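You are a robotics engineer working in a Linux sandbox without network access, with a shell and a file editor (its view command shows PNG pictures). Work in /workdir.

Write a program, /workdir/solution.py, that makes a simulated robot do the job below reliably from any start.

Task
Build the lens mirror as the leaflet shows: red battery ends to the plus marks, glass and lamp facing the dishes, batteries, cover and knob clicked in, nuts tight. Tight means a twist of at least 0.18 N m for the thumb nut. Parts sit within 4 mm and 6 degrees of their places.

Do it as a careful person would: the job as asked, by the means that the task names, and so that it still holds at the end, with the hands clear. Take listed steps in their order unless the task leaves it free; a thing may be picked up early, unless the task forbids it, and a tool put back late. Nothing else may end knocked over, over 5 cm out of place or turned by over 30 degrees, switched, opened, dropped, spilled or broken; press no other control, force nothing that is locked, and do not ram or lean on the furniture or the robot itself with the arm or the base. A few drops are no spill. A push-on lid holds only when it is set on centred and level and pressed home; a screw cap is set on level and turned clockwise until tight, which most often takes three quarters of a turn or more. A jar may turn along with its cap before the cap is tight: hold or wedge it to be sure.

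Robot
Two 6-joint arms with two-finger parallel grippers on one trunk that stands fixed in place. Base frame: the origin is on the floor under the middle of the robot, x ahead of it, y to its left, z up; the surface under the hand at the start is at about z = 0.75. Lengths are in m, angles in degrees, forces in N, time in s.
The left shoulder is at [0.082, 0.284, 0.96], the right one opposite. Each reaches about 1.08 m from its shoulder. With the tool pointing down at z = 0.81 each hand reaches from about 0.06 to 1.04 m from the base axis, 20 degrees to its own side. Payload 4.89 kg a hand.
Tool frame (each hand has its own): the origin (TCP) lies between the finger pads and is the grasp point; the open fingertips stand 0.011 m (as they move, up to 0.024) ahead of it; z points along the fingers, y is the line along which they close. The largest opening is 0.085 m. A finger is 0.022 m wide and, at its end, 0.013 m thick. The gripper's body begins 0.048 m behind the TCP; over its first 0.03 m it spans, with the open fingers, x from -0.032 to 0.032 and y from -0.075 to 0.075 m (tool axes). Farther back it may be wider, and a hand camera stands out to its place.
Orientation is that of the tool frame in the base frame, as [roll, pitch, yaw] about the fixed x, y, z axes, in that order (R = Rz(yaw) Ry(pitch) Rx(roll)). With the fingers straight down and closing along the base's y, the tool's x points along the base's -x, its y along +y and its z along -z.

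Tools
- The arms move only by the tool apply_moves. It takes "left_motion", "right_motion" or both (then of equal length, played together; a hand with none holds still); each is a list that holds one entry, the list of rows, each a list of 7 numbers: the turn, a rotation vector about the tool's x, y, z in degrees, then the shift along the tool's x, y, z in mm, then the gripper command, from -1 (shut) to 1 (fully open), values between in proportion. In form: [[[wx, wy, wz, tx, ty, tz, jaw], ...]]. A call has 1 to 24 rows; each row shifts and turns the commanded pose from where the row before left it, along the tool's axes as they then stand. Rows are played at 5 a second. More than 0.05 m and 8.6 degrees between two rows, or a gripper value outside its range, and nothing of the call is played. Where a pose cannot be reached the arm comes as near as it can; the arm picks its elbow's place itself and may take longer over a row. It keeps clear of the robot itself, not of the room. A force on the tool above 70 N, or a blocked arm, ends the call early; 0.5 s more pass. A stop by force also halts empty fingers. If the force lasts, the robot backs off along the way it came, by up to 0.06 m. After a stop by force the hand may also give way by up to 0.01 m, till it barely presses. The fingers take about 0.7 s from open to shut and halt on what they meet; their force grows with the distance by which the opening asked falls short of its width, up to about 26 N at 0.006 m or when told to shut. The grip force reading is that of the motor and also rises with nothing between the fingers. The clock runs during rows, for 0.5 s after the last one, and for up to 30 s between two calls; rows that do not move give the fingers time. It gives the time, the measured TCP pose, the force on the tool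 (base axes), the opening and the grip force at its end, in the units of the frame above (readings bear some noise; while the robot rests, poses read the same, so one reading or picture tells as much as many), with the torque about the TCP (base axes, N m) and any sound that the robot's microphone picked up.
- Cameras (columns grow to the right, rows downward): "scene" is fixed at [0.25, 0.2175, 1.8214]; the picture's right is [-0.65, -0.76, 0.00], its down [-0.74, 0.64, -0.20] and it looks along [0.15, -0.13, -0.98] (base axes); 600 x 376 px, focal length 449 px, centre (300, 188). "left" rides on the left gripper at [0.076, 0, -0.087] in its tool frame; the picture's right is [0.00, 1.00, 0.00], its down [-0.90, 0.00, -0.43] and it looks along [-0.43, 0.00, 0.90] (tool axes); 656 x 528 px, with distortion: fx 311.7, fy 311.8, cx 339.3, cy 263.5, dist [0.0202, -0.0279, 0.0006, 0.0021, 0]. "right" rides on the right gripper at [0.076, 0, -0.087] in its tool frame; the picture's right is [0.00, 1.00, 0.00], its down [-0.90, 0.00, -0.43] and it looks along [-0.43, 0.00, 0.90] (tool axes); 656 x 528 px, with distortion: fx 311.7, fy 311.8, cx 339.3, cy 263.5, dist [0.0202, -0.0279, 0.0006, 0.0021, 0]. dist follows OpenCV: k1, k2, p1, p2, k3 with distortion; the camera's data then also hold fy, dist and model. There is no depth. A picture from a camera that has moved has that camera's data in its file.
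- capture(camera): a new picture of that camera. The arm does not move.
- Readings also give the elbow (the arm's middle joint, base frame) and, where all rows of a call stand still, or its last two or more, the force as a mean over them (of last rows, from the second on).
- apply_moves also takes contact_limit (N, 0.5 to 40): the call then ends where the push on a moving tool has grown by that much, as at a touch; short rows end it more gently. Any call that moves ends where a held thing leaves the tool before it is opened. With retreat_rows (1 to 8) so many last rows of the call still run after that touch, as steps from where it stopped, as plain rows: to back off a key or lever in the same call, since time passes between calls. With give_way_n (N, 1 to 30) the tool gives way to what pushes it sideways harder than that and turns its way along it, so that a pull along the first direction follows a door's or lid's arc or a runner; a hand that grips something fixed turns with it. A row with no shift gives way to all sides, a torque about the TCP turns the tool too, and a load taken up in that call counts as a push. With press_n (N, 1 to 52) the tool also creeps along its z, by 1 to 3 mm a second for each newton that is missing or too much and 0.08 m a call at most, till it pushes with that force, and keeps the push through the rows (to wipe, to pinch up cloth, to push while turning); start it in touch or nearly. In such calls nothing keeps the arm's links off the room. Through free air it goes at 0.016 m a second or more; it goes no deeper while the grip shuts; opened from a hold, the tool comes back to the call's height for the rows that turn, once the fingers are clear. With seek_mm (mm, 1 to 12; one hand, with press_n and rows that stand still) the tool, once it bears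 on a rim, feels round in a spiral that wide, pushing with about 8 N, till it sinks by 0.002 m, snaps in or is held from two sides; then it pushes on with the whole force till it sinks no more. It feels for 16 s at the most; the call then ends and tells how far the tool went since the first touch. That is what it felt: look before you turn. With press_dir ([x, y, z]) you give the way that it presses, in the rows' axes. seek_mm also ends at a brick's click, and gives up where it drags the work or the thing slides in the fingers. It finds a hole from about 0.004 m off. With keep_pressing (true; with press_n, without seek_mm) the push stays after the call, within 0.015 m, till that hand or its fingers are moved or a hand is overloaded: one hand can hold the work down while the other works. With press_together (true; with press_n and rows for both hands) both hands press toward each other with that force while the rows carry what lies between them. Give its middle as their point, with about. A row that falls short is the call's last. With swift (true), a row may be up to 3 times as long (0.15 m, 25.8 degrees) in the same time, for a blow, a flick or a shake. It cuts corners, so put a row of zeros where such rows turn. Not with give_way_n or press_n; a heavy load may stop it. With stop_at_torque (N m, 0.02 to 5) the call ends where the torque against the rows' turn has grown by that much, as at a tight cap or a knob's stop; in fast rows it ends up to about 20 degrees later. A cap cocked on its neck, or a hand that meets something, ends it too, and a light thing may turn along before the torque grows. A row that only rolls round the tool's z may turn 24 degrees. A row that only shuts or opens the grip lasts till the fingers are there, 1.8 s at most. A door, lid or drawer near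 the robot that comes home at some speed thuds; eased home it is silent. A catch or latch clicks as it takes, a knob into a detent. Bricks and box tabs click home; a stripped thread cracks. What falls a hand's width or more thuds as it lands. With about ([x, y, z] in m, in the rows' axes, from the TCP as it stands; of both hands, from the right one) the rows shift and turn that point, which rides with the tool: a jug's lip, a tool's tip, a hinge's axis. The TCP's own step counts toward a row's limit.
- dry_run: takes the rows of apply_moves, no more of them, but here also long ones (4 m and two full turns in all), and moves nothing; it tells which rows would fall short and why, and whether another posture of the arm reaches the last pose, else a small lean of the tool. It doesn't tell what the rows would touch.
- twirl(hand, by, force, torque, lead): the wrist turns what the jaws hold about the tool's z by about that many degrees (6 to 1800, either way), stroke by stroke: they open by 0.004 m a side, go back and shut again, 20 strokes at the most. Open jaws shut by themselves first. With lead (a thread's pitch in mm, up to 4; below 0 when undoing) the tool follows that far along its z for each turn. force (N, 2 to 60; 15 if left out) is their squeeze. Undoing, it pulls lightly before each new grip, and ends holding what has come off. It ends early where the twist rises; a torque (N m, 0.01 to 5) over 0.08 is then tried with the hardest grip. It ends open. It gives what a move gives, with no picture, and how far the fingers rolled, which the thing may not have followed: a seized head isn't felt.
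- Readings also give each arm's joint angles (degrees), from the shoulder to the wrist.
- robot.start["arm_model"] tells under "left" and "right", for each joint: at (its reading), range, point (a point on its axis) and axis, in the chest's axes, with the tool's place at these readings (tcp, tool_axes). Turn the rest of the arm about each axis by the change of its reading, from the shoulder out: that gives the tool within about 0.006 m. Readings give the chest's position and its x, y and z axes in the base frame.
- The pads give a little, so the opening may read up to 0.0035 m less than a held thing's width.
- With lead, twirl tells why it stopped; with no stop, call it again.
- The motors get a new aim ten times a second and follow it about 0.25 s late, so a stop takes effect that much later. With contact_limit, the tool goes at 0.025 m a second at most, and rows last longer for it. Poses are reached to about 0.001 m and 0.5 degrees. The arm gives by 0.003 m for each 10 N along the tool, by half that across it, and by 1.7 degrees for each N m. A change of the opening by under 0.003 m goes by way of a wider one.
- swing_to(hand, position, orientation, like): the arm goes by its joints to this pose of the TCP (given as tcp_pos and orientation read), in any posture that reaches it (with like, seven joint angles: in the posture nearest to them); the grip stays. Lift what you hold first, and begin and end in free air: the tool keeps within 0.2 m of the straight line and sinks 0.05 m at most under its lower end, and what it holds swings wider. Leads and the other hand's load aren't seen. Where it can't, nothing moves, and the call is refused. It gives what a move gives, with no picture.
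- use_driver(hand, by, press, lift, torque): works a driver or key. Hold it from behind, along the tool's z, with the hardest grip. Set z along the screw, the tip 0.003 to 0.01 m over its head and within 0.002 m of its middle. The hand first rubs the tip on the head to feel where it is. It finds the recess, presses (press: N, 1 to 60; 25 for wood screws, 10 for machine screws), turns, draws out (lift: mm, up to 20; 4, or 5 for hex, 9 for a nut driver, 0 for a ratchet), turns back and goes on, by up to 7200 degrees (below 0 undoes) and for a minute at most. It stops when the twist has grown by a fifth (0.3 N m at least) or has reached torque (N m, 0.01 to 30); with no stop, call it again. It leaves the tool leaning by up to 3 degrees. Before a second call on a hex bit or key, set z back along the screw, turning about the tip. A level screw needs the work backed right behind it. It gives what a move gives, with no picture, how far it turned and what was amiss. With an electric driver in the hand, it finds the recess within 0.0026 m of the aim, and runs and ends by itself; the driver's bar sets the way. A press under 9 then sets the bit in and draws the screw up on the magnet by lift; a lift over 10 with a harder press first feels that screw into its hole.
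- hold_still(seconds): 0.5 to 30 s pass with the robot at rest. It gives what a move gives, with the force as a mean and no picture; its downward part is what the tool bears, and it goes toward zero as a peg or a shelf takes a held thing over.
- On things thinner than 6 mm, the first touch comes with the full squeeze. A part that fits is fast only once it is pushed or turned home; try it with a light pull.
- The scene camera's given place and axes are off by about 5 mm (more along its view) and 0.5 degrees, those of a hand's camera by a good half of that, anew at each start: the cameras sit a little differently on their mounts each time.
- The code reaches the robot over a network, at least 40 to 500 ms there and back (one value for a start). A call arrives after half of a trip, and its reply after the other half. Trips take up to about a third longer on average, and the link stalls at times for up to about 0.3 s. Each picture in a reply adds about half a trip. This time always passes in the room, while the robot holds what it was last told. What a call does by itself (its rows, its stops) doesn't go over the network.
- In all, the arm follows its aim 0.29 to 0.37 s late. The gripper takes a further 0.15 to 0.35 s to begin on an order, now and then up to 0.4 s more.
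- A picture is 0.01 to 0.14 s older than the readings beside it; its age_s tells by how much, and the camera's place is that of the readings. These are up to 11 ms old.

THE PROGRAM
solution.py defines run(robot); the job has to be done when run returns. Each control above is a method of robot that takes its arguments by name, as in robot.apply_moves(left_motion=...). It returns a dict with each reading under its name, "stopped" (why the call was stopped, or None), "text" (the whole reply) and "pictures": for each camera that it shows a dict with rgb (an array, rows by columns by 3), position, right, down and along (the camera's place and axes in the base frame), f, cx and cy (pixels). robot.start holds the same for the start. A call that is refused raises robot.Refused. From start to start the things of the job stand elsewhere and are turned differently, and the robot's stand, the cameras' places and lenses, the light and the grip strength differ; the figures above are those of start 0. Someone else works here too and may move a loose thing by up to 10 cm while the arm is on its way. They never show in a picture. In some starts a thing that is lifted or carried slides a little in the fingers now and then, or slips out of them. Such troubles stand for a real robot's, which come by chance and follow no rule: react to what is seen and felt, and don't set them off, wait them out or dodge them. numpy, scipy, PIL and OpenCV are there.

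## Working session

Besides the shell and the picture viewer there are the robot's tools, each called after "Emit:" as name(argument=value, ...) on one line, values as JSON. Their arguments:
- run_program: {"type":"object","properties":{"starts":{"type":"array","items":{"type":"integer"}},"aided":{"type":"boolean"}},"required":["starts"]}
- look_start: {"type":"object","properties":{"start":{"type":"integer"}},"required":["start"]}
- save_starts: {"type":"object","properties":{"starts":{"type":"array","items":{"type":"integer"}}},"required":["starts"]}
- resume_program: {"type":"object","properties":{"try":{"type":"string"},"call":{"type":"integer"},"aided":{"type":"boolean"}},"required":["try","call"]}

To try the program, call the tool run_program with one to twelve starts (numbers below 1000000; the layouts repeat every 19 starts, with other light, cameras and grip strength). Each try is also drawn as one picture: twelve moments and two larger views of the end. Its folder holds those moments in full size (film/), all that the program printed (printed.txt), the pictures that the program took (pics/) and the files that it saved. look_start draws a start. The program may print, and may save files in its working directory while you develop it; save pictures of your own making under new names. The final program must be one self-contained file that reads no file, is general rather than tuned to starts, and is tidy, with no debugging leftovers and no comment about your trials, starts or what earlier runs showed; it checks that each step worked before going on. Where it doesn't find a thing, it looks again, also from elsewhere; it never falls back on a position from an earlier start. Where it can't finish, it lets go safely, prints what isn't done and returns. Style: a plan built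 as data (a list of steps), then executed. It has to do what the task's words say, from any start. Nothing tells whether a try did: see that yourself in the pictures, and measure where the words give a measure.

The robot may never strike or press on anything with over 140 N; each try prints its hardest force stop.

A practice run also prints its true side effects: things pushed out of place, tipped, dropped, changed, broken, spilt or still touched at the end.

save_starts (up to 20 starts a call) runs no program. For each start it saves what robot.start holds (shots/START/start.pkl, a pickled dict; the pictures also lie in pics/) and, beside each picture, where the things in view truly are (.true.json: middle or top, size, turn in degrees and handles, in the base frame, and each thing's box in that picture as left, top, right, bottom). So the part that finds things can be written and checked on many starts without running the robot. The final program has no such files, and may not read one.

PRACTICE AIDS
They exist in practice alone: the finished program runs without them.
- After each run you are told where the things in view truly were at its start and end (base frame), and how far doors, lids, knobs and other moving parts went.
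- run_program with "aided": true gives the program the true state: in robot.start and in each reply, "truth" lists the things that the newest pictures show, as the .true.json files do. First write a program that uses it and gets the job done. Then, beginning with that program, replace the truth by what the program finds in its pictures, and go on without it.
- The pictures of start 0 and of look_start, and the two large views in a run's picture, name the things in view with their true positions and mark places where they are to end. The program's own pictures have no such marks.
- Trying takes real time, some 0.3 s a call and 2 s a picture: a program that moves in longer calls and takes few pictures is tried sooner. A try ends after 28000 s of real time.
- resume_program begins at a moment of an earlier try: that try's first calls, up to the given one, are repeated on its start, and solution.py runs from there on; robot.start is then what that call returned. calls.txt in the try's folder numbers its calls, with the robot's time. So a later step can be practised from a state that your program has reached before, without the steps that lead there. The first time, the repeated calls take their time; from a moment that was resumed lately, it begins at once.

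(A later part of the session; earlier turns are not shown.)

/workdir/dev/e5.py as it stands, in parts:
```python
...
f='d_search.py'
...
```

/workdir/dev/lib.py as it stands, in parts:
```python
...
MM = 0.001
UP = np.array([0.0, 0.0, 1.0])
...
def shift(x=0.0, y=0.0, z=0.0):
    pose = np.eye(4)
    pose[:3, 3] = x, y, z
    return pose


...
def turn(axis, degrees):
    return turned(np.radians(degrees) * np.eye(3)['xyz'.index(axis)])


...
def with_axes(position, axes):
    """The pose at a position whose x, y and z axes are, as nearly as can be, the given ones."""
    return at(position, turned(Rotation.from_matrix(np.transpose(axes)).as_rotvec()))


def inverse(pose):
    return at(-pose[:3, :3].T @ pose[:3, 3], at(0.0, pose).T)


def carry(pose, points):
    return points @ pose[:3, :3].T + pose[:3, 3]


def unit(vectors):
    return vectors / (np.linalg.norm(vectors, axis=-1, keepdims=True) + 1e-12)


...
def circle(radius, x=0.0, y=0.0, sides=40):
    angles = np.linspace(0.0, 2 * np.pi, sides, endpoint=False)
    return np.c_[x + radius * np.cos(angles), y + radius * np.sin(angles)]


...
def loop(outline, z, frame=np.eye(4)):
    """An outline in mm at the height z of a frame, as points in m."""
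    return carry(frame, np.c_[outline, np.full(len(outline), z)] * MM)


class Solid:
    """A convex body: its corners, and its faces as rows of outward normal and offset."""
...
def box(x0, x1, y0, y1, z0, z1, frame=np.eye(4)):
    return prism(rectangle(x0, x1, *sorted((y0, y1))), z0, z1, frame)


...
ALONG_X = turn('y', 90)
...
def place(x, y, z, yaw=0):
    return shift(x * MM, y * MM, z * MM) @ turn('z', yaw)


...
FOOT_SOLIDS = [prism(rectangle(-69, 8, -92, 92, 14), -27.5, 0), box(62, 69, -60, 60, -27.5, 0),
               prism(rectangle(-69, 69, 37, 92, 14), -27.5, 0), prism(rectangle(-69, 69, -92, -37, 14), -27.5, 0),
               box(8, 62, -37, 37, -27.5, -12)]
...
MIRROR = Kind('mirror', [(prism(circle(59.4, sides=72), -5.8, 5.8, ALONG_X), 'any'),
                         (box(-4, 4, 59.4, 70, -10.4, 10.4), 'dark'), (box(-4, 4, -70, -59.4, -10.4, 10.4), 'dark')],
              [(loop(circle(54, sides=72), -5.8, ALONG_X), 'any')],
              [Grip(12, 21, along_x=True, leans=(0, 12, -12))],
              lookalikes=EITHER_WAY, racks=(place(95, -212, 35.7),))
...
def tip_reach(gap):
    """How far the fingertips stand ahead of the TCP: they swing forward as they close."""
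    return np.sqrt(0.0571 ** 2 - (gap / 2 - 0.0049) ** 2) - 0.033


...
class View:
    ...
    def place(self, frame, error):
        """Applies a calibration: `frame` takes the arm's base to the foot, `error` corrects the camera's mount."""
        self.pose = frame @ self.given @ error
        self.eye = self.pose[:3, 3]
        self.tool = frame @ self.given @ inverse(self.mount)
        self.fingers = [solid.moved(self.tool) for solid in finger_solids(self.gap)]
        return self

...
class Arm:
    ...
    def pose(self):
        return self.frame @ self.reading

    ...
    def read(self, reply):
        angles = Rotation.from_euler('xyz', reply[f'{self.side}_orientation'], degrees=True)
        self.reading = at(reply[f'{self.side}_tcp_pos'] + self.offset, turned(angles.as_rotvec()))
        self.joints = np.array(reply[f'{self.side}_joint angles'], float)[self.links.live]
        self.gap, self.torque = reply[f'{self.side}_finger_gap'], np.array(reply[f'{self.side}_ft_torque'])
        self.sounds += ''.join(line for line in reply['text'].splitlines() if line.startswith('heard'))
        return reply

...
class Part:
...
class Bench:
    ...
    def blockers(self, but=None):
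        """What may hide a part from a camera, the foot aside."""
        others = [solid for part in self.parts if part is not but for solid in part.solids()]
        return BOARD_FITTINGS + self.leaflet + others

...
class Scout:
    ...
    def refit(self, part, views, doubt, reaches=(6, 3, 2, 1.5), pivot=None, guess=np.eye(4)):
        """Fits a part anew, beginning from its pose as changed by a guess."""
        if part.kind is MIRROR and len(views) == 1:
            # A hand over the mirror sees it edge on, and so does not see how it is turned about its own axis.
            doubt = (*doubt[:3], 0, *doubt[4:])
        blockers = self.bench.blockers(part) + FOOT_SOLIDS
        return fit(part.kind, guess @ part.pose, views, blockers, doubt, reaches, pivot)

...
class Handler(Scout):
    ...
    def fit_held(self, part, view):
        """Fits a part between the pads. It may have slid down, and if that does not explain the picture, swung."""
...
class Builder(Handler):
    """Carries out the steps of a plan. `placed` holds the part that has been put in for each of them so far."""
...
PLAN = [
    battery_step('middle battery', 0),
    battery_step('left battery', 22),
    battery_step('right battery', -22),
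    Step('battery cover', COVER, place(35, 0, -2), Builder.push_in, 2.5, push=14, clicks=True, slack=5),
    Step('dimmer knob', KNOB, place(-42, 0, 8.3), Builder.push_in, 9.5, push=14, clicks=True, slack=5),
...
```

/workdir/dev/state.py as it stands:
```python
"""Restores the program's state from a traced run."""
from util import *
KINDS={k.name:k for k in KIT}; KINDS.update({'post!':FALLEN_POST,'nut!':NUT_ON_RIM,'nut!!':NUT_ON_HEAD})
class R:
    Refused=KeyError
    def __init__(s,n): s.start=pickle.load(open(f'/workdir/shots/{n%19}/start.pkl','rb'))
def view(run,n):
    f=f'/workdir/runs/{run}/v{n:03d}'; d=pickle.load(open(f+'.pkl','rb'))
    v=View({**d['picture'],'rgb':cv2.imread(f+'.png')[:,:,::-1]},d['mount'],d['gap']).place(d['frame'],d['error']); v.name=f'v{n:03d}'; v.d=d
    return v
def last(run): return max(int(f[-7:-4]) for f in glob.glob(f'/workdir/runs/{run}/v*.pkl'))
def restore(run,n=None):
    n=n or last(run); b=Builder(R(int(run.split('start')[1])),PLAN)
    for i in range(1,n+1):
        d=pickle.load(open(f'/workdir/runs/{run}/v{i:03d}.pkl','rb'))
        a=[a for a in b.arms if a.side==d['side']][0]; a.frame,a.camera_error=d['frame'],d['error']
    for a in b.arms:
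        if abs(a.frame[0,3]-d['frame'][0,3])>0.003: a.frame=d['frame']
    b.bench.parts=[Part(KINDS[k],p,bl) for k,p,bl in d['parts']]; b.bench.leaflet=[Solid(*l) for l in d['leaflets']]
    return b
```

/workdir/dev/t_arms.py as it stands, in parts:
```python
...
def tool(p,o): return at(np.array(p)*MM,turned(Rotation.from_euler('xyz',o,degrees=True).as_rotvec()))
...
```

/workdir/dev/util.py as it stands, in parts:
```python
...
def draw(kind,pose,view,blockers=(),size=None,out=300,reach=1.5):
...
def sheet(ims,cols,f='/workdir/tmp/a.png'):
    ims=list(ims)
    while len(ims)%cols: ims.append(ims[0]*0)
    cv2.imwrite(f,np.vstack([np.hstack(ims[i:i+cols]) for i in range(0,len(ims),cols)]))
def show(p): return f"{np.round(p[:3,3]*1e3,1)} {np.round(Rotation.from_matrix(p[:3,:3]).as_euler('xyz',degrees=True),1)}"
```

View /workdir/tmp/a.png

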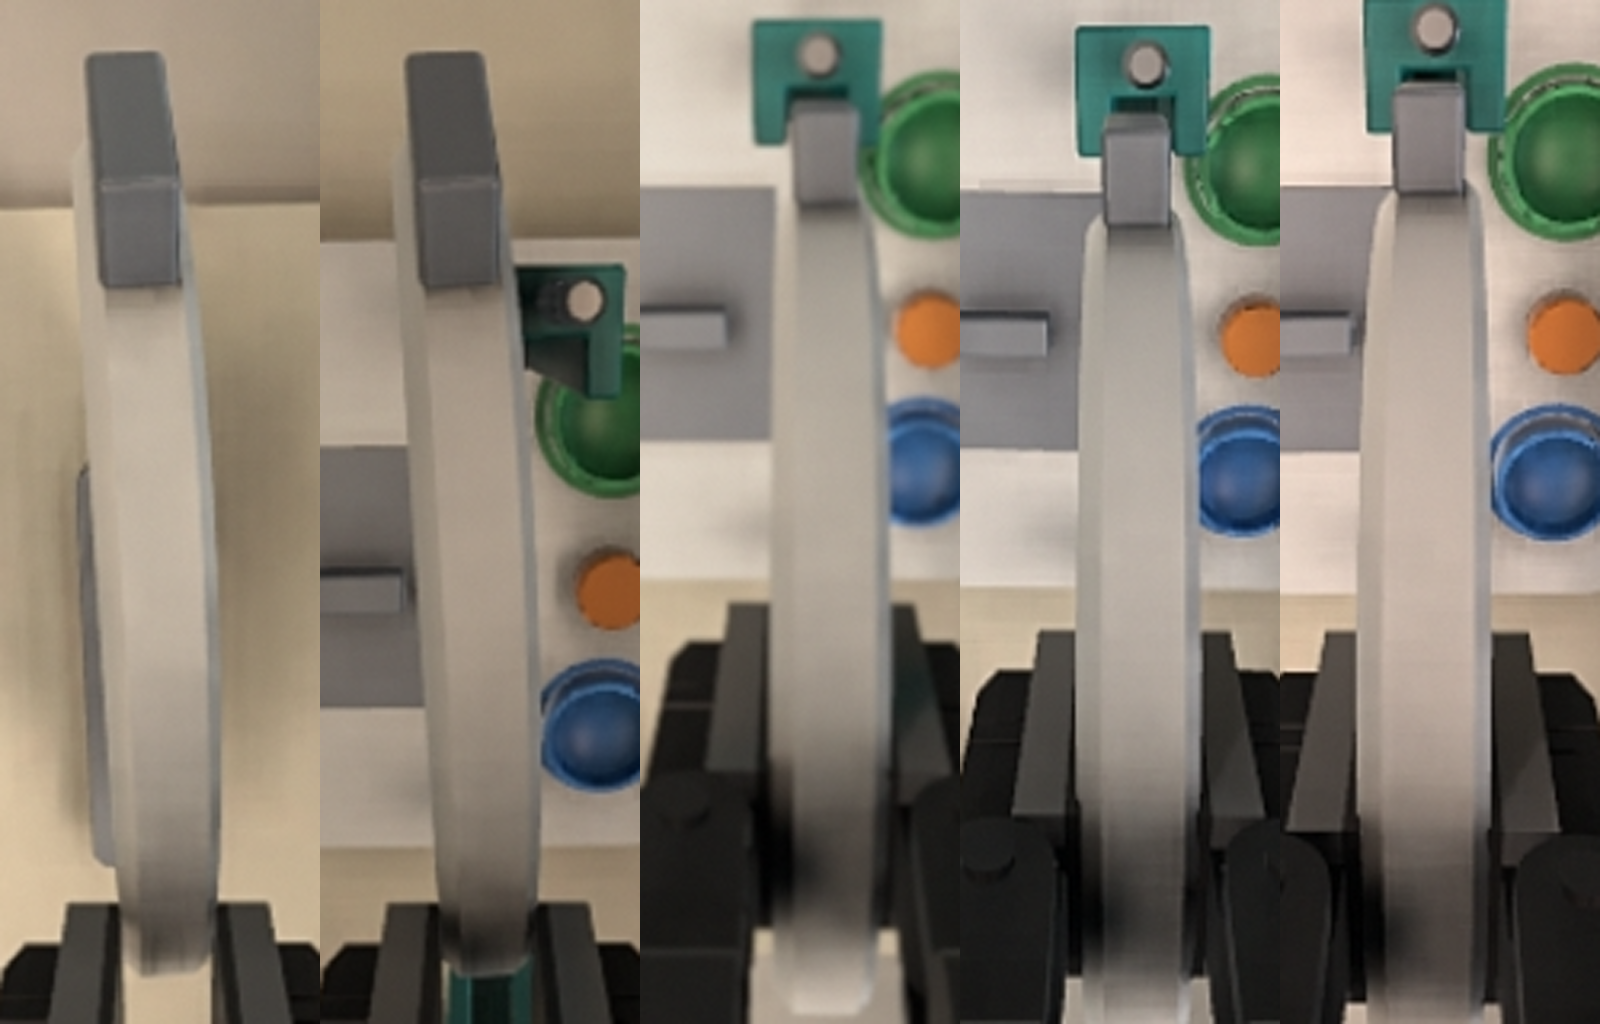

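```bash
cd /workdir; sed -n '/^class Solid/,$p' src/a_geometry.py; sed -n 1,40p src/a_geometry.py
```

```text
class Solid:
    """A convex body: its corners, and its faces as rows of outward normal and offset."""

    def __init__(self, corners, faces):
        self.corners, self.faces = corners, faces
        self.low, self.high = corners.min(0), corners.max(0)

    def moved(self, pose):
        normals = self.faces[:, :3] @ pose[:3, :3].T
        return Solid(carry(pose, self.corners), np.c_[normals, self.faces[:, 3] + normals @ pose[:3, 3]])

    def clearance(self, points):
        """How far the points are outside, at least."""
        return (points @ self.faces[:, :3].T - self.faces[:, 3]).max(-1)

    def hides(self, eye, points, margin=0.0):
        """Which of the points the body, grown by a margin, hides from the eye."""
        outside = self.faces[:, :3] @ eye - self.faces[:, 3] - margin
        rate = (points - eye) @ self.faces[:, :3].T
        crossing = -outside / np.where(np.abs(rate) < 1e-12, 1e-12, rate)
        enter = np.where(rate < 0, crossing, 0.0).max(1)
        leave = np.where(rate >= 0, crossing, 1.0).min(1)
        return enter < np.minimum(leave, 1.0)

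    def skin(self, spacing):
        """Points on the surface, about that far apart."""
        low, high = np.split(self.corners, 2)
        rim = np.r_[0, np.cumsum(np.linalg.norm(np.roll(low, -1, 0) - low, axis=1))]
        stops = np.linspace(0, rim[-1], int(np.ceil(rim[-1] / spacing)), endpoint=False)
        ring = np.stack([np.interp(stops, rim, np.r_[column, column[0]]) for column in low.T], 1)
        ring = np.r_[ring, low] if len(low) == 4 else ring
        rise, middle = high[0] - low[0], low.mean(0)
        walls = [ring + share * rise for share in np.linspace(0, 1, int(np.ceil(np.linalg.norm(rise) / spacing)) + 1)]
        shares = np.arange(0, 1, spacing / np.linalg.norm(ring - middle, axis=1).max())[1:]
        lid = np.vstack([middle] + [middle + share * (ring[::2] - middle) for share in shares])
        return np.vstack(walls + [lid, lid + rise])


def prism(outline, z0, z1, frame=np.eye(4)):
    """A convex outline in mm, drawn out from z0 to z1 along the z axis of a frame."""
    sides = np.roll(outline, -1, 0) - outline
    normals = unit(np.c_[sides[:, 1], -sides[:, 0]])
    walls = np.c_[normals, np.zeros(len(outline)), (normals * outline).sum(1) * MM]
    faces = np.r_[walls, [[0, 0, 1, z1 * MM], [0, 0, -1, -z0 * MM]]]
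    return Solid(np.r_[loop(outline, z0), loop(outline, z1)], faces).moved(frame)


def box(x0, x1, y0, y1, z0, z1, frame=np.eye(4)):
    return prism(rectangle(x0, x1, *sorted((y0, y1))), z0, z1, frame)


def clearances(points, radii, solids, limit):
    """How far a set of balls keeps from each solid that it comes nearer to than a limit."""
    lows, highs = points - (radii[:, None] + limit), points + (radii[:, None] + limit)
    low, high = lows.min(0), highs.max(0)
    found = []
    for solid in solids:
        if (solid.low < high).all() and (solid.high > low).all():
            near = ((highs > solid.low) & (lows < solid.high)).all(1)
            found.append((solid.clearance(points[near]) - radii[near]).min(initial=limit))
    return np.array([gap for gap in found if gap < limit])


"""Builds the lens mirror of the leaflet with a two-armed robot.

The hand cameras are calibrated on the mirror's foot, every part is found by fitting its model to the edges in
several pictures, and the steps of PLAN are then carried out and checked one after the other.
"""
import contextlib
import copy
import functools
import heapq
import itertools
from dataclasses import dataclass, field
from typing import Callable

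import cv2
import numpy as np
from scipy import ndimage
from scipy.optimize import least_squares
from scipy.spatial.transform import Rotation

MM = 0.001
UP = np.array([0.0, 0.0, 1.0])


# ---------------------------------------------------------------------------------------------------------------
# Poses (4 x 4 matrices) and convex solids
# ---------------------------------------------------------------------------------------------------------------

def shift(x=0.0, y=0.0, z=0.0):
    pose = np.eye(4)
    pose[:3, 3] = x, y, z
    return pose


def turned(vector):
    """The turn by a rotation vector, in radians."""
    pose = np.eye(4)
    pose[:3, :3] = cv2.Rodrigues(np.asarray(vector, float))[0]
    return pose
```

```bash
cd /workdir/dev; cat > t_bevel.py <<'E'
from state import *
import re
cases=[('020_start51',80,True),('020_start51',81,True)]
for s in (43,46,53,47,49,54):
    t=open(f'/workdir/runs/020_start{s}/trace.txt').read()
    cases.append((f'020_start{s}',int(re.search(r'LIFTED mirror.*?pic v(\d+)',t,re.S).group(1)),False))
S=[]
for run,n,big in cases:
    v=view(run,n); d=v.d
    b=Builder(R(0),PLAN)
    b.bench.parts=[Part(KINDS[k],p,bl) for k,p,bl in d['parts']]; b.bench.leaflet=[Solid(*l) for l in d['leaflets']]
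    part=b.bench.parts[d['held'][0]]; part.pose=v.tool@inverse(d['held'][1])
    closing=v.tool[:3,1]; level=unit(np.cross(closing,UP)); middle=carry(v.tool,(tip_reach(v.gap)-8*MM)*UP)
    pads=with_axes(middle,[level,closing,np.cross(level,closing)])
    if big: part.pose=shift(y=-37*MM)@place(0,0,-25)@part.pose@turn('z',2)@turn('x',-37.7)
    S.append((b,part,v,pads))
base=MIRROR.body[0][0]
def setup(R0,band,rf,hf,rb,hb,ear=4):
    rings=[(rf,-hf),(R0,-band),(rb,hb),(R0,band)]
    MIRROR.body[0]=(Solid(np.vstack([loop(circle(r,sides=72),z,ALONG_X) for r,z in rings]),base.faces),'any')
def ev():
    F=[b.refit(p,[v],(2,0.5,2,1,3,1),(4,2.5,1.5,1.5),pads) for b,p,v,pads in S]
    return F
for par in [(59.4,5.8,59.4,5.8,59.4,5.8),(59.6,4,54,6,54,6),(59.6,4,56,6,56,6),(59.6,4,52,6,52,6),(59.6,4,56,6,50,6),(59.6,4,54,6,48,6),(59.6,4,54,6.2,54,6.2),(59.6,4,57,5.8,54,6),(59.6,4,56,5.8,56,5.8),(59.6,4,54,5.8,54,6.2)]:
    setup(*par); F=ev(); print(par,[round(f.share,2) for f in F],[int(f.seen[0]) for f in F[:3]],round(np.mean([f.share for f in F]),3),flush=True)
setup(59.6,4,54,6,54,6); F=ev()
sheet([draw(MIRROR,f.pose,v,b.bench.blockers(p)+FOOT_SOLIDS,out=600) for f,(b,p,v,_) in list(zip(F,S))[:3]],3)
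E
python t_bevel.py
```

```text
(59.4, 5.8, 59.4, 5.8, 59.4, 5.8) [np.float64(0.66), np.float64(0.63), np.float64(0.75), np.float64(0.75), np.float64(0.79), np.float64(0.82), np.float64(0.83), np.float64(0.76)] [208, 208, 158] 0.748
(59.6, 4, 54, 6, 54, 6) [np.float64(0.59), np.float64(0.6), np.float64(0.67), np.float64(0.75), np.float64(0.76), np.float64(0.71), np.float64(0.74), np.float64(0.86)] [200, 198, 137] 0.711
(59.6, 4, 56, 6, 56, 6) [np.float64(0.69), np.float64(0.65), np.float64(0.78), np.float64(0.79), np.float64(0.82), np.float64(0.88), np.float64(0.83), np.float64(0.86)] [204, 203, 153] 0.786
(59.6, 4, 52, 6, 52, 6) [np.float64(0.57), np.float64(0.55), np.float64(0.5), np.float64(0.52), np.float64(0.53), np.float64(0.54), np.float64(0.5), np.float64(0.57)] [196, 196, 136] 0.535
(59.6, 4, 56, 6, 50, 6) [np.float64(0.52), np.float64(0.54), np.float64(0.69), np.float64(0.78), np.float64(0.56), np.float64(0.66), np.float64(0.62), np.float64(0.65)] [200, 199, 137] 0.626
(59.6, 4, 54, 6, 48, 6) [np.float64(0.48), np.float64(0.54), np.float64(0.53), np.float64(0.63), np.float64(0.51), np.float64(0.46), np.float64(0.44), np.float64(0.48)] [198, 195, 137] 0.509
(59.6, 4, 54, 6.2, 54, 6.2) [np.float64(0.69), np.float64(0.74), np.float64(0.7), np.float64(0.81), np.float64(0.8), np.float64(0.85), np.float64(0.77), np.float64(0.85)] [201, 200, 131] 0.777
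(59.6, 4, 57, 5.8, 54, 6) [np.float64(0.59), np.float64(0.56), np.float64(0.74), np.float64(0.74), np.float64(0.78), np.float64(0.75), np.float64(0.71), np.float64(0.86)] [204, 202, 142] 0.716
(59.6, 4, 56, 5.8, 56, 5.8) [np.float64(0.56), np.float64(0.55), np.float64(0.61), np.float64(0.78), np.float64(0.76), np.float64(0.7), np.float64(0.83), np.float64(0.84)] [203, 201, 169] 0.703
(59.6, 4, 54, 5.8, 54, 6.2) [np.float64(0.63), np.float64(0.59), np.float64(0.64), np.float64(0.77), np.float64(0.76), np.float64(0.71), np.float64(0.73), np.float64(0.84)] [201, 199, 137] 0.71
```

View /workdir/tmp/a.png

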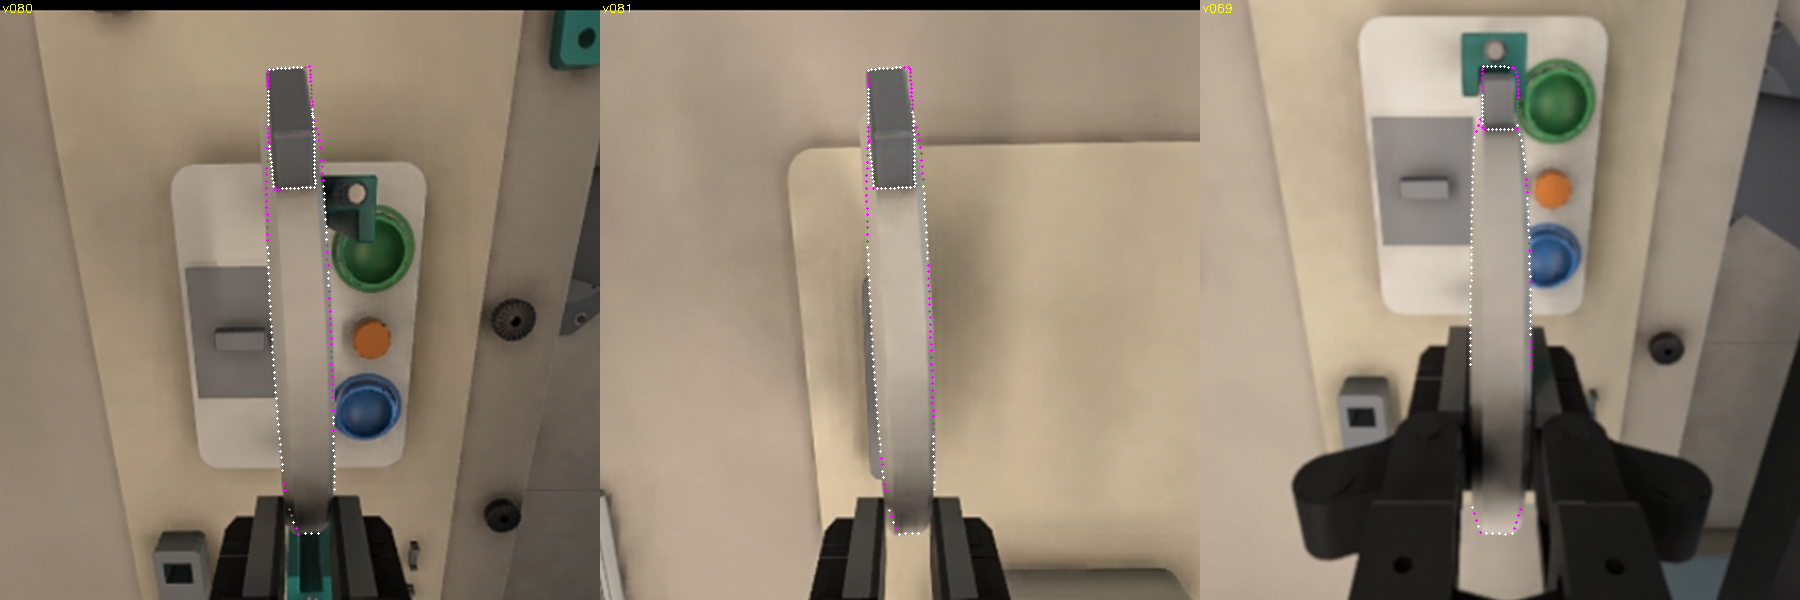

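```bash
cd /workdir/dev; cat > t_bevel.py <<'E'
from state import *
import re
S=[]
def bench(d):
    b=Builder(R(0),PLAN)
    b.bench.parts=[Part(KINDS[k],p,bl) for k,p,bl in d['parts']]; b.bench.leaflet=[Solid(*l) for l in d['leaflets']]
    return b
cases=[('020_start51',80,True),('020_start51',81,True)]; insp=[]
for s in (43,46,53,47,49,54,50,52):
    t=open(f'/workdir/runs/020_start{s}/trace.txt').read()
    cases.append((f'020_start{s}',int(re.search(r'LIFTED mirror.*?pic v(\d+)',t,re.S).group(1)),False))
    m=re.search(r"FIT mirror \['v(\d+)', 'v(\d+)'\]",t[t.index('LIFTED mirror'):]); insp.append((f'020_start{s}',int(m.group(1)),int(m.group(2))))
for run,n,big in cases:
    v=view(run,n); d=v.d; b=bench(d)
    part=b.bench.parts[d['held'][0]]; part.pose=v.tool@inverse(d['held'][1])
    closing=v.tool[:3,1]; level=unit(np.cross(closing,UP)); middle=carry(v.tool,(tip_reach(v.gap)-8*MM)*UP)
    pads=with_axes(middle,[level,closing,np.cross(level,closing)])
    if big: part.pose=shift(y=-37*MM)@place(0,0,-25)@part.pose@turn('z',2)@turn('x',-37.7)
    else: part.pose=b.fit_held(part,v).pose
    S.append((b,part,[v],pads,(2,0.7,2,1,3,1)))
for run,n,m in insp[:5]:
    v=[view(run,n),view(run,m)]; b=bench(v[1].d); part=[p for p in b.bench.parts if p.kind is MIRROR][0]
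    part.pose=b.refit(part,v,(2,)*6).pose
    S.append((b,part,v,None,(2,)*6))
base=MIRROR.body[0][0]
def setup(R0,lo,hi,rf,hf,rb,hb,eo,eh,elo,ehi):
    rings=[(rf,-hf),(R0,-lo),(rb,hb),(R0,hi)]
    MIRROR.body[0]=(Solid(np.vstack([loop(circle(r,sides=72),z,ALONG_X) for r,z in rings]),base.faces),'any')
    MIRROR.body[1]=(box(-elo,ehi,59.4,eo,-eh,eh),'dark'); MIRROR.body[2]=(box(-elo,ehi,-eo,-59.4,-eh,eh),'dark')
def ev(par):
    setup(*par)
    F=[b.refit(p,v,dbt,(4,2.5,1.5,1.5),pads) for b,p,v,pads,dbt in S]
    return np.mean([f.share for f in F]),F
s,F=ev([59.4,5.8,5.8,59.4,5.8,59.4,5.8,70,10.4,4,4]); print('old',round(s,3),[round(float(f.share),2) for f in F],flush=True)
par=np.array([59.6,4.5,3.5,55,6,55,6.2,70,10.4,4.3,3.5]); best,F=ev(par); print(round(best,3),flush=True)
steps=np.array([.3,.5,.5,1.5,.2,1.5,.2,.3,.3,.3,.3]); t=time.time()
for it in range(4):
    for i in range(len(par)):
        for sg in (1,-1):
            q=par.copy(); q[i]+=sg*steps[i]; s,G=ev(q)
            if s>best+0.001: best,par,F=s,q,G; break
    print(it,round(best,3),np.round(par,2).tolist(),[round(float(f.share),2) for f in F],round(time.time()-t),flush=True)
setup(*par)
print([show(f.pose) for f in F[-5:]])
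sheet([draw(MIRROR,f.pose,v[0],b.bench.blockers(p)+FOOT_SOLIDS,out=450) for f,(b,p,v,_,_) in [list(zip(F,S))[i] for i in (0,2,10,11)]],4)
E
timeout 560 python t_bevel.py
```

```text
old 0.793 [0.68, 0.65, 0.75, 0.78, 0.8, 0.82, 0.8, 0.79, 0.78, 0.83, 0.81, 0.86, 0.84, 0.82, 0.88]
0.766
0 0.812 [59.6, 4.5, 4.0, 56.5, 6.2, 53.5, 6.0, 70.0, 10.1, 4.3, 3.5] [0.68, 0.72, 0.69, 0.83, 0.81, 0.85, 0.86, 0.84, 0.76, 0.82, 0.83, 0.91, 0.81, 0.88, 0.9] 18
1 0.813 [59.6, 4.5, 4.0, 56.5, 6.2, 53.5, 6.0, 70.3, 10.1, 4.3, 3.5] [0.69, 0.72, 0.7, 0.82, 0.81, 0.86, 0.86, 0.85, 0.78, 0.82, 0.82, 0.9, 0.82, 0.87, 0.89] 43
2 0.827 [59.3, 4.5, 4.0, 56.5, 6.2, 55.0, 6.0, 70.3, 10.1, 4.3, 3.5] [0.72, 0.74, 0.74, 0.81, 0.83, 0.88, 0.88, 0.89, 0.78, 0.83, 0.83, 0.9, 0.81, 0.87, 0.9] 64
3 0.827 [59.3, 4.5, 4.0, 56.5, 6.2, 55.0, 6.0, 70.3, 10.1, 4.3, 3.5] [0.72, 0.74, 0.74, 0.81, 0.83, 0.88, 0.88, 0.89, 0.78, 0.83, 0.83, 0.9, 0.81, 0.87, 0.9] 87
['[-2.5 -0.  77.2] [-0.7 -0.3  0.2]', '[-2.6  1.2 76.6] [ 0.2 -0.8  0.1]', '[-3.5 -1.1 75.7] [-0.6 -0.8 -0. ]', '[-3.6  0.1 76.3] [ 0.1 -0.5 -0. ]', '[-3.3  0.2 76.7] [ 0.2 -0.6 -0.1]']
```

View /workdir/tmp/a.png

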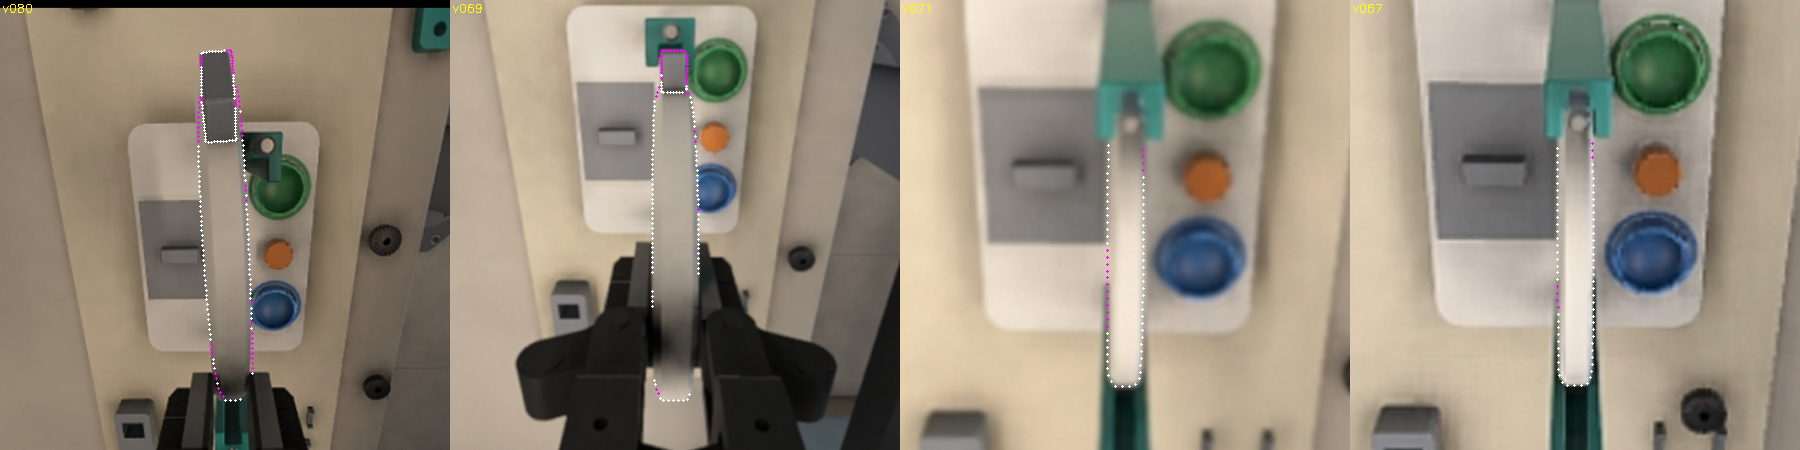

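```bash
cd /workdir/dev; cat > t_wide.py <<'E'
from state import *
def setup(run,n):
    v=view(run,n); d=v.d
    b=Builder(R(0),PLAN)
    b.bench.parts=[Part(KINDS[k],p,bl) for k,p,bl in d['parts']]; b.bench.leaflet=[Solid(*l) for l in d['leaflets']]
    part=b.bench.parts[d['held'][0]]; part.pose=v.tool@inverse(d['held'][1])
    closing=v.tool[:3,1]; level=unit(np.cross(closing,UP)); middle=carry(v.tool,(tip_reach(v.gap)-8*MM)*UP)
    return b,part,v,with_axes(middle,[level,closing,np.cross(level,closing)])
for n in (80,81):
    b,part,v,pads=setup('020_start51',n)
    for doubt,reaches in (((2.5,0.3,6,0.4,12,0.7),(12,8,5,3,2,1.5)),((2.5,0.3,6,2,12,2),(12,8,5,3,2,1.5)),((2.5,0.3,6,2,12,2),(20,12,8,5,3,2,1.5))):
        res=[]
        for swing in (0,10,-10,20,-20,30,-30,40,-40):
            for drop in range(0,37,6):
                g=pads@turn('y',swing)@inverse(pads)@place(0,0,-drop)
                f=b.refit(part,[v],doubt,reaches,pads,g); res.append((f.score,f.share,swing,drop,f))
        res.sort(key=lambda r:-r[0]); print(n,doubt,reaches)
        for r in res[:5]: print('  ',round(r[0]),round(r[1],2),r[2:4],r[4].seen,show(r[4].pose),np.round(carry(inverse(r[4].pose),pads[:3,3])*1e3,1))
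E
python t_wide.py
```

```text
80 (2.5, 0.3, 6, 0.4, 12, 0.7) (12, 8, 5, 3, 2, 1.5)
   0 0.5 (30, 36) [206] [ -1.1 -36.7 147.8] [-37.5   0.3   1.1] [-0.5 -3.5 65.4]
   0 0.5 (40, 36) [204] [ -1.  -36.7 147.8] [-37.5   0.2   1.1] [-0.5 -3.5 65.4]
   -10 0.48 (40, 30) [204] [ -1.  -36.7 147.9] [-37.5   0.2   1.1] [-0.4 -3.5 65.4]
   -29 0.42 (30, 24) [189] [ -1.5 -25.9 159.2] [-24.2   0.1   1.4] [ 0.   6.5 49.6]
   -29 0.39 (-30, 36) [133] [ -2.    3.9 148.7] [ 4.2  0.  -1. ] [ 0.1  0.4 53.2]
80 (2.5, 0.3, 6, 2, 12, 2) (12, 8, 5, 3, 2, 1.5)
   -11 0.47 (40, 36) [205] [ -1.1 -36.7 147.7] [-37.4   0.2   1.2] [-0.3 -3.5 65.5]
   -12 0.47 (30, 36) [204] [ -1.1 -36.7 147.7] [-37.3   0.3   1.2] [-0.3 -3.4 65.5]
   -16 0.44 (-30, 36) [126] [ -1.7   4.9 146.4] [ 5.1 -0.1 -1.5] [-0.   0.3 55.7]
   -18 0.43 (-30, 30) [132] [ -1.7   5.3 149.7] [ 6.2 -0.  -1.5] [-0.1  0.6 52.4]
   -18 0.45 (40, 24) [190] [ -1.4 -28.9 156.6] [-26.5   0.    1.6] [ 0.2  5.9 53.6]
80 (2.5, 0.3, 6, 2, 12, 2) (20, 12, 8, 5, 3, 2, 1.5)
   1 0.5 (20, 24) [185] [ -1.7 -23.8 162.7] [-20.3   0.2   1.6] [ 0.2  8.9 45.1]
   -8 0.48 (30, 24) [186] [ -1.6 -26.3 159.7] [-22.3   0.1   1.6] [ 0.3  8.6 49.1]
   -11 0.47 (40, 36) [205] [ -1.1 -36.7 147.7] [-37.4   0.2   1.2] [-0.3 -3.5 65.5]
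   -12 0.47 (30, 36) [204] [ -1.1 -36.7 147.7] [-37.3   0.3   1.2] [-0.3 -3.4 65.5]
   -21 0.44 (0, 36) [179] [ -1.9 -24.9 160.1] [-19.4   0.5   1.6] [ 0.3  9.8 47.8]
81 (2.5, 0.3, 6, 0.4, 12, 0.7) (12, 8, 5, 3, 2, 1.5)
   1 0.5 (0, 36) [181] [  91.1 -241.9   41.8] [-25.1   0.7   0.8] [-0.2 -0.9 69.8]
   -1 0.5 (30, 36) [203] [  91.8 -250.3   50.7] [-37.5   0.5   0.7] [-0.5 -3.7 66. ]
   -7 0.48 (40, 30) [203] [  91.9 -250.3   50.7] [-37.6   0.4   0.8] [-0.4 -3.8 66. ]
   -7 0.48 (40, 36) [203] [  91.9 -250.3   50.7] [-37.5   0.4   0.7] [-0.5 -3.8 66. ]
   -12 0.46 (-10, 30) [168] [  91.  -235.9   42.8] [-18.    0.7   0.6] [-0.2  2.4 66.6]
81 (2.5, 0.3, 6, 2, 12, 2) (12, 8, 5, 3, 2, 1.5)
   4 0.51 (0, 36) [182] [  91.  -242.6   41.1] [-26.1   0.8   1. ] [-0.  -1.8 70.7]
   3 0.51 (30, 36) [203] [  91.8 -250.3   50.6] [-37.5   0.5   0.8] [-0.3 -3.8 66.1]
   -4 0.49 (-20, 36) [162] [  90.7 -233.4   41.4] [-16.1   0.9   0.9] [-0.   1.7 67.1]
   -6 0.49 (40, 36) [204] [  91.9 -250.3   50.6] [-37.5   0.4   0.8] [-0.3 -3.8 66.1]
   -10 0.47 (-10, 36) [164] [  90.9 -233.4   41.3] [-16.6   0.7   0.8] [-0.1  1.2 67.2]
81 (2.5, 0.3, 6, 2, 12, 2) (20, 12, 8, 5, 3, 2, 1.5)
   3 0.51 (30, 36) [203] [  91.7 -250.3   50.6] [-37.5   0.5   0.8] [-0.3 -3.8 66.1]
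   2 0.51 (0, 36) [178] [  91.  -241.2   42.2] [-23.9   0.7   1. ] [-0.   0.2 69.2]
   1 0.5 (-10, 36) [163] [  90.8 -233.5   41.2] [-16.6   0.8   0.9] [-0.   1.2 67.3]
   0 0.5 (-30, 36) [162] [  90.5 -233.4   41.3] [-15.7   1.1   1. ] [ 0.   2.2 67.2]
   -4 0.49 (40, 36) [204] [  91.9 -250.3   50.6] [-37.5   0.4   0.8] [-0.3 -3.8 66.1]
```

```bash
cd /workdir/dev; python - <<'E'
s=open('t_wide.py').read()
s=s.replace("for n in (80,81):","""base=MIRROR.body[0][0]; MIRROR.skin
def model(R0,lo,hi,rf,hf,rb,hb,eo,eh,elo,ehi):
    rings=[(rf,-hf),(R0,-lo),(rb,hb),(R0,hi)]
    MIRROR.body[0]=(Solid(np.vstack([loop(circle(r,sides=72),z,ALONG_X) for r,z in rings]),base.faces),'any')
    MIRROR.body[1]=(box(-elo,ehi,59.4,eo,-eh,eh),'dark'); MIRROR.body[2]=(box(-elo,ehi,-eo,-59.4,-eh,eh),'dark')
model(59.4, 4.2, 4.2, 55.7, 6.1, 55.7, 6.1, 70.2, 10.2, 4.3, 3.5)
for n in (80,81):""").replace("((2.5,0.3,6,0.4,12,0.7),(12,8,5,3,2,1.5)),((2.5,0.3,6,2,12,2),(12,8,5,3,2,1.5)),((2.5,0.3,6,2,12,2),(20,12,8,5,3,2,1.5))","((2.5,0.3,6,0.4,12,0.7),(12,8,5,3,2,1.5)),((2.5,0.8,6,1,12,2),(12,8,5,3,2,1.5))")
open('t_wide2.py','w').write(s)
E
python t_wide2.py
```

```text
80 (2.5, 0.3, 6, 0.4, 12, 0.7) (12, 8, 5, 3, 2, 1.5)
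   7 0.52 (40, 30) [203] [ -0.8 -36.7 148. ] [-37.7   0.2   1.4] [-0.5 -3.6 65.3]
   3 0.51 (40, 36) [201] [ -0.8 -36.7 147.9] [-37.6   0.2   1.4] [-0.5 -3.6 65.3]
   0 0.5 (30, 36) [200] [ -0.9 -36.7 147.9] [-37.6   0.3   1.4] [-0.5 -3.6 65.3]
   -29 0.4 (-10, 12) [139] [ -2.   -0.7 158. ] [-0.1  0.2 -0.4] [-0.1  1.  43.9]
   -34 0.38 (-10, 36) [138] [ -2.2   0.5 150.2] [ 0.7  0.2 -0.7] [ 0.   0.4 51.6]
80 (2.5, 0.8, 6, 1, 12, 2) (12, 8, 5, 3, 2, 1.5)
   90 0.72 (40, 30) [204] [ -2.  -36.8 147.9] [-37.7   0.2   2.9] [ 1.8 -3.7 65.3]
   70 0.67 (40, 36) [204] [ -2.  -36.8 147.8] [-37.6   0.2   2.9] [ 1.7 -3.7 65.4]
   62 0.65 (30, 36) [204] [ -2.2 -36.7 147.8] [-37.6   0.4   2.9] [ 1.7 -3.7 65.4]
   46 0.61 (40, 24) [204] [ -2.  -35.6 150.9] [-36.1   0.1   2.9] [ 1.8 -1.1 62.3]
   37 0.59 (20, 36) [195] [ -2.7 -30.9 149.5] [-29.4   0.5   2.9] [ 1.8  1.4 60.9]
81 (2.5, 0.3, 6, 0.4, 12, 0.7) (12, 8, 5, 3, 2, 1.5)
   28 0.58 (10, 36) [176] [  91.3 -241.8   39.6] [-25.    0.6   0.9] [-0.2 -1.7 71.8]
   20 0.56 (20, 36) [178] [  91.4 -242.2   39.7] [-25.6   0.5   0.9] [-0.1 -2.2 71.8]
   19 0.55 (30, 30) [181] [  91.5 -243.4   41.4] [-27.6   0.4   1. ] [-0.1 -2.8 70.8]
   7 0.52 (40, 24) [201] [  92.  -250.3   50.9] [-37.7   0.4   1.1] [-0.3 -3.9 65.8]
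   4 0.51 (30, 36) [202] [  92.  -250.2   50.9] [-37.6   0.5   1. ] [-0.5 -3.9 65.9]
81 (2.5, 0.8, 6, 1, 12, 2) (12, 8, 5, 3, 2, 1.5)
   94 0.73 (40, 24) [204] [  90.8 -250.4   50.8] [-37.8   0.3   2.6] [ 1.9 -4.  65.9]
   86 0.71 (40, 30) [204] [  90.9 -250.3   50.8] [-37.8   0.3   2.5] [ 1.8 -4.  66. ]
   55 0.64 (40, 36) [203] [  91.  -250.3   50.7] [-37.7   0.3   2.4] [ 1.6 -4.  66. ]
   44 0.61 (30, 30) [196] [  90.5 -245.5   53.7] [-31.1   0.4   2.6] [ 1.9  1.  60.9]
   41 0.6 (30, 36) [203] [  90.7 -250.3   50.7] [-37.7   0.6   2.4] [ 1.5 -4.  66. ]
```

```bash
cd /workdir/dev; sed -e '/^model(59/d' -e 's/((2.5,0.3,6,0.4,12,0.7),(12,8,5,3,2,1.5)),//' -e 's/1.5))):/1.5)),):/' t_wide2.py > t_wide3.py; python t_wide3.py; sed -e 's/^model(59.*/model(59.4,5.8,5.8,59.4,5.8,59.4,5.8,70.2,10.2,4.3,3.5)/' -e 's/((2.5,0.3,6,0.4,12,0.7),(12,8,5,3,2,1.5)),//' -e 's/1.5))):/1.5)),):/' t_wide2.py > t_wide4.py; python t_wide4.py
```

```text
80 (2.5, 0.8, 6, 1, 12, 2) (12, 8, 5, 3, 2, 1.5)
   71 0.67 (40, 30) [209] [ -2.  -36.8 147.9] [-37.6   0.2   2.4] [ 1.5 -3.5 65.4]
   69 0.67 (40, 36) [209] [ -2.  -36.8 147.9] [-37.5   0.2   2.4] [ 1.4 -3.5 65.4]
   68 0.67 (40, 24) [196] [ -2.3 -29.4 152.6] [-27.3  -0.1   2.6] [ 1.7  3.7 57.4]
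   67 0.66 (30, 36) [207] [ -2.2 -36.8 147.7] [-37.4   0.4   2.4] [ 1.4 -3.5 65.5]
   49 0.63 (30, 30) [191] [ -2.5 -27.6 153.1] [-24.2   0.1   2.7] [ 1.8  5.4 55.9]
81 (2.5, 0.8, 6, 1, 12, 2) (12, 8, 5, 3, 2, 1.5)
   70 0.68 (30, 30) [198] [  90.5 -245.3   54.3] [-30.7   0.4   2.3] [ 1.8  1.6 60.4]
   60 0.65 (30, 24) [198] [  90.5 -244.4   55.2] [-29.4   0.4   2.3] [ 1.8  2.6 59.1]
   58 0.65 (40, 18) [196] [  90.6 -241.8   56.4] [-28.    0.1   2.2] [ 1.7  2.3 56.7]
   57 0.64 (40, 24) [209] [  90.9 -250.3   51. ] [-37.6   0.3   2.1] [ 1.5 -3.7 65.8]
   54 0.63 (40, 30) [208] [  90.9 -250.4   50.9] [-37.6   0.4   2.1] [ 1.5 -3.8 65.9]
80 (2.5, 0.8, 6, 1, 12, 2) (12, 8, 5, 3, 2, 1.5)
   63 0.65 (30, 36) [207] [ -2.4 -36.8 147.8] [-37.7   0.4   3.1] [ 2.  -3.8 65.5]
   63 0.65 (40, 30) [209] [ -2.  -36.8 147.9] [-37.8   0.2   2.9] [ 1.8 -3.7 65.3]
   60 0.65 (40, 24) [200] [ -2.4 -30.  152.5] [-30.6  -0.    3. ] [ 2.   0.9 57.9]
   46 0.61 (40, 36) [208] [ -2.  -36.8 147.8] [-37.7   0.2   2.8] [ 1.7 -3.7 65.4]
   35 0.59 (30, 30) [197] [ -2.5 -29.5 152.7] [-27.4   0.1   3. ] [ 2.   3.7 57.3]
81 (2.5, 0.8, 6, 1, 12, 2) (12, 8, 5, 3, 2, 1.5)
   70 0.67 (40, 24) [208] [  90.8 -250.3   50.9] [-37.7   0.3   2.6] [ 1.8 -3.9 65.8]
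   62 0.65 (40, 30) [208] [  90.9 -250.3   50.8] [-37.7   0.3   2.5] [ 1.8 -4.  65.9]
   59 0.65 (30, 24) [201] [  90.4 -245.1   55.2] [-30.6   0.4   2.8] [ 2.2  1.9 59.5]
   48 0.62 (30, 30) [200] [  90.4 -246.    54.1] [-31.9   0.5   2.7] [ 2.1  0.8 60.9]
   44 0.61 (40, 36) [208] [  90.9 -250.3   50.7] [-37.7   0.3   2.5] [ 1.7 -4.  66. ]
```

```bash
cd /workdir/dev; cat ed.py; cp lib.py lib_old.py; sed -n '/^def circle/,/^class Solid/p' ../src/a_geometry.py; grep -n "\.load\b\|load" ../src/*.py | cut -c1-170
```

```text
def sub(f,a,b,n=1):
    p='/workdir/src/'+f; s=open(p).read(); assert s.count(a)>=1,(f,a); open(p,'w').write(s.replace(a,b) if n==0 else s.replace(a,b,n))
def between(f,a,b,new):
    """Replaces from the start of a up to (not including) b."""
    p='/workdir/src/'+f; s=open(p).read(); i=s.index(a); j=s.index(b,i+1) if b else len(s); open(p,'w').write(s[:i]+new+s[j:])
def circle(radius, x=0.0, y=0.0, sides=40):
    angles = np.linspace(0.0, 2 * np.pi, sides, endpoint=False)
    return np.c_[x + radius * np.cos(angles), y + radius * np.sin(angles)]


def rectangle(x0, x1, y0, y1, radius=0.0):
    corners = np.array([(x1 - radius, y1 - radius), (x0 + radius, y1 - radius),
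                        (x0 + radius, y0 + radius), (x1 - radius, y0 + radius)], float)
    if not radius:
        return corners
    arcs = np.radians(90 * np.arange(4)[:, None] + np.linspace(0, 90, 4))
    return (corners[:, None] + radius * np.stack([np.cos(arcs), np.sin(arcs)], -1)).reshape(-1, 2)


def loop(outline, z, frame=np.eye(4)):
    """An outline in mm at the height z of a frame, as points in m."""
    return carry(frame, np.c_[outline, np.full(len(outline), z)] * MM)


class Solid:
../src/f_bench.py:48:    def load(self):
../src/f_bench.py:119:    def gaps(arm, tool, joints, opening, obstacles, load=NO_LOAD):
../src/f_bench.py:120:        """How near the hand, its load (points in the tool frame) and the forearm come to the obstacles."""
../src/f_bench.py:123:        points, radii = carry(tool, np.r_[points, load]), np.r_[radii, np.zeros(len(load))]
../src/f_bench.py:127:    def burden(self, arm, tool, opening, obstacles, load=NO_LOAD):
../src/f_bench.py:130:        gaps = self.gaps(arm, tool, joints, opening, obstacles, load) if joints is not None else np.zeros(1)
../src/f_bench.py:237:        low = raised(goal, 13 * MM - carry(goal, grasp.load)[:, 2].min())
../src/f_bench.py:241:            yield 5 * self.burden(grasp.arm, tool, grasp.grip.width * MM, obstacles, grasp.load)
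../src/f_bench.py:253:        load = grasp.load if grasp else NO_LOAD
../src/f_bench.py:260:                if joints is None or (self.gaps(arm, tool, joints, gap, obstacles, load) < margin).any():
../src/f_bench.py:264:        lowest = np.r_[load, [[0, 0, tip_reach(gap)]]]
../src/g_build.py:317:        arm, part, load = self.grasp.arm, self.grasp.part, self.grasp.load
../src/g_build.py:328:        return np.linalg.norm(self.grasp.load - load, axis=1).max()
../src/g_build.py:333:        if carry(goal, self.grasp.load)[:, 2].min() > 80 * MM > carry(arm.pose, self.grasp.load)[:, 2].min():
```

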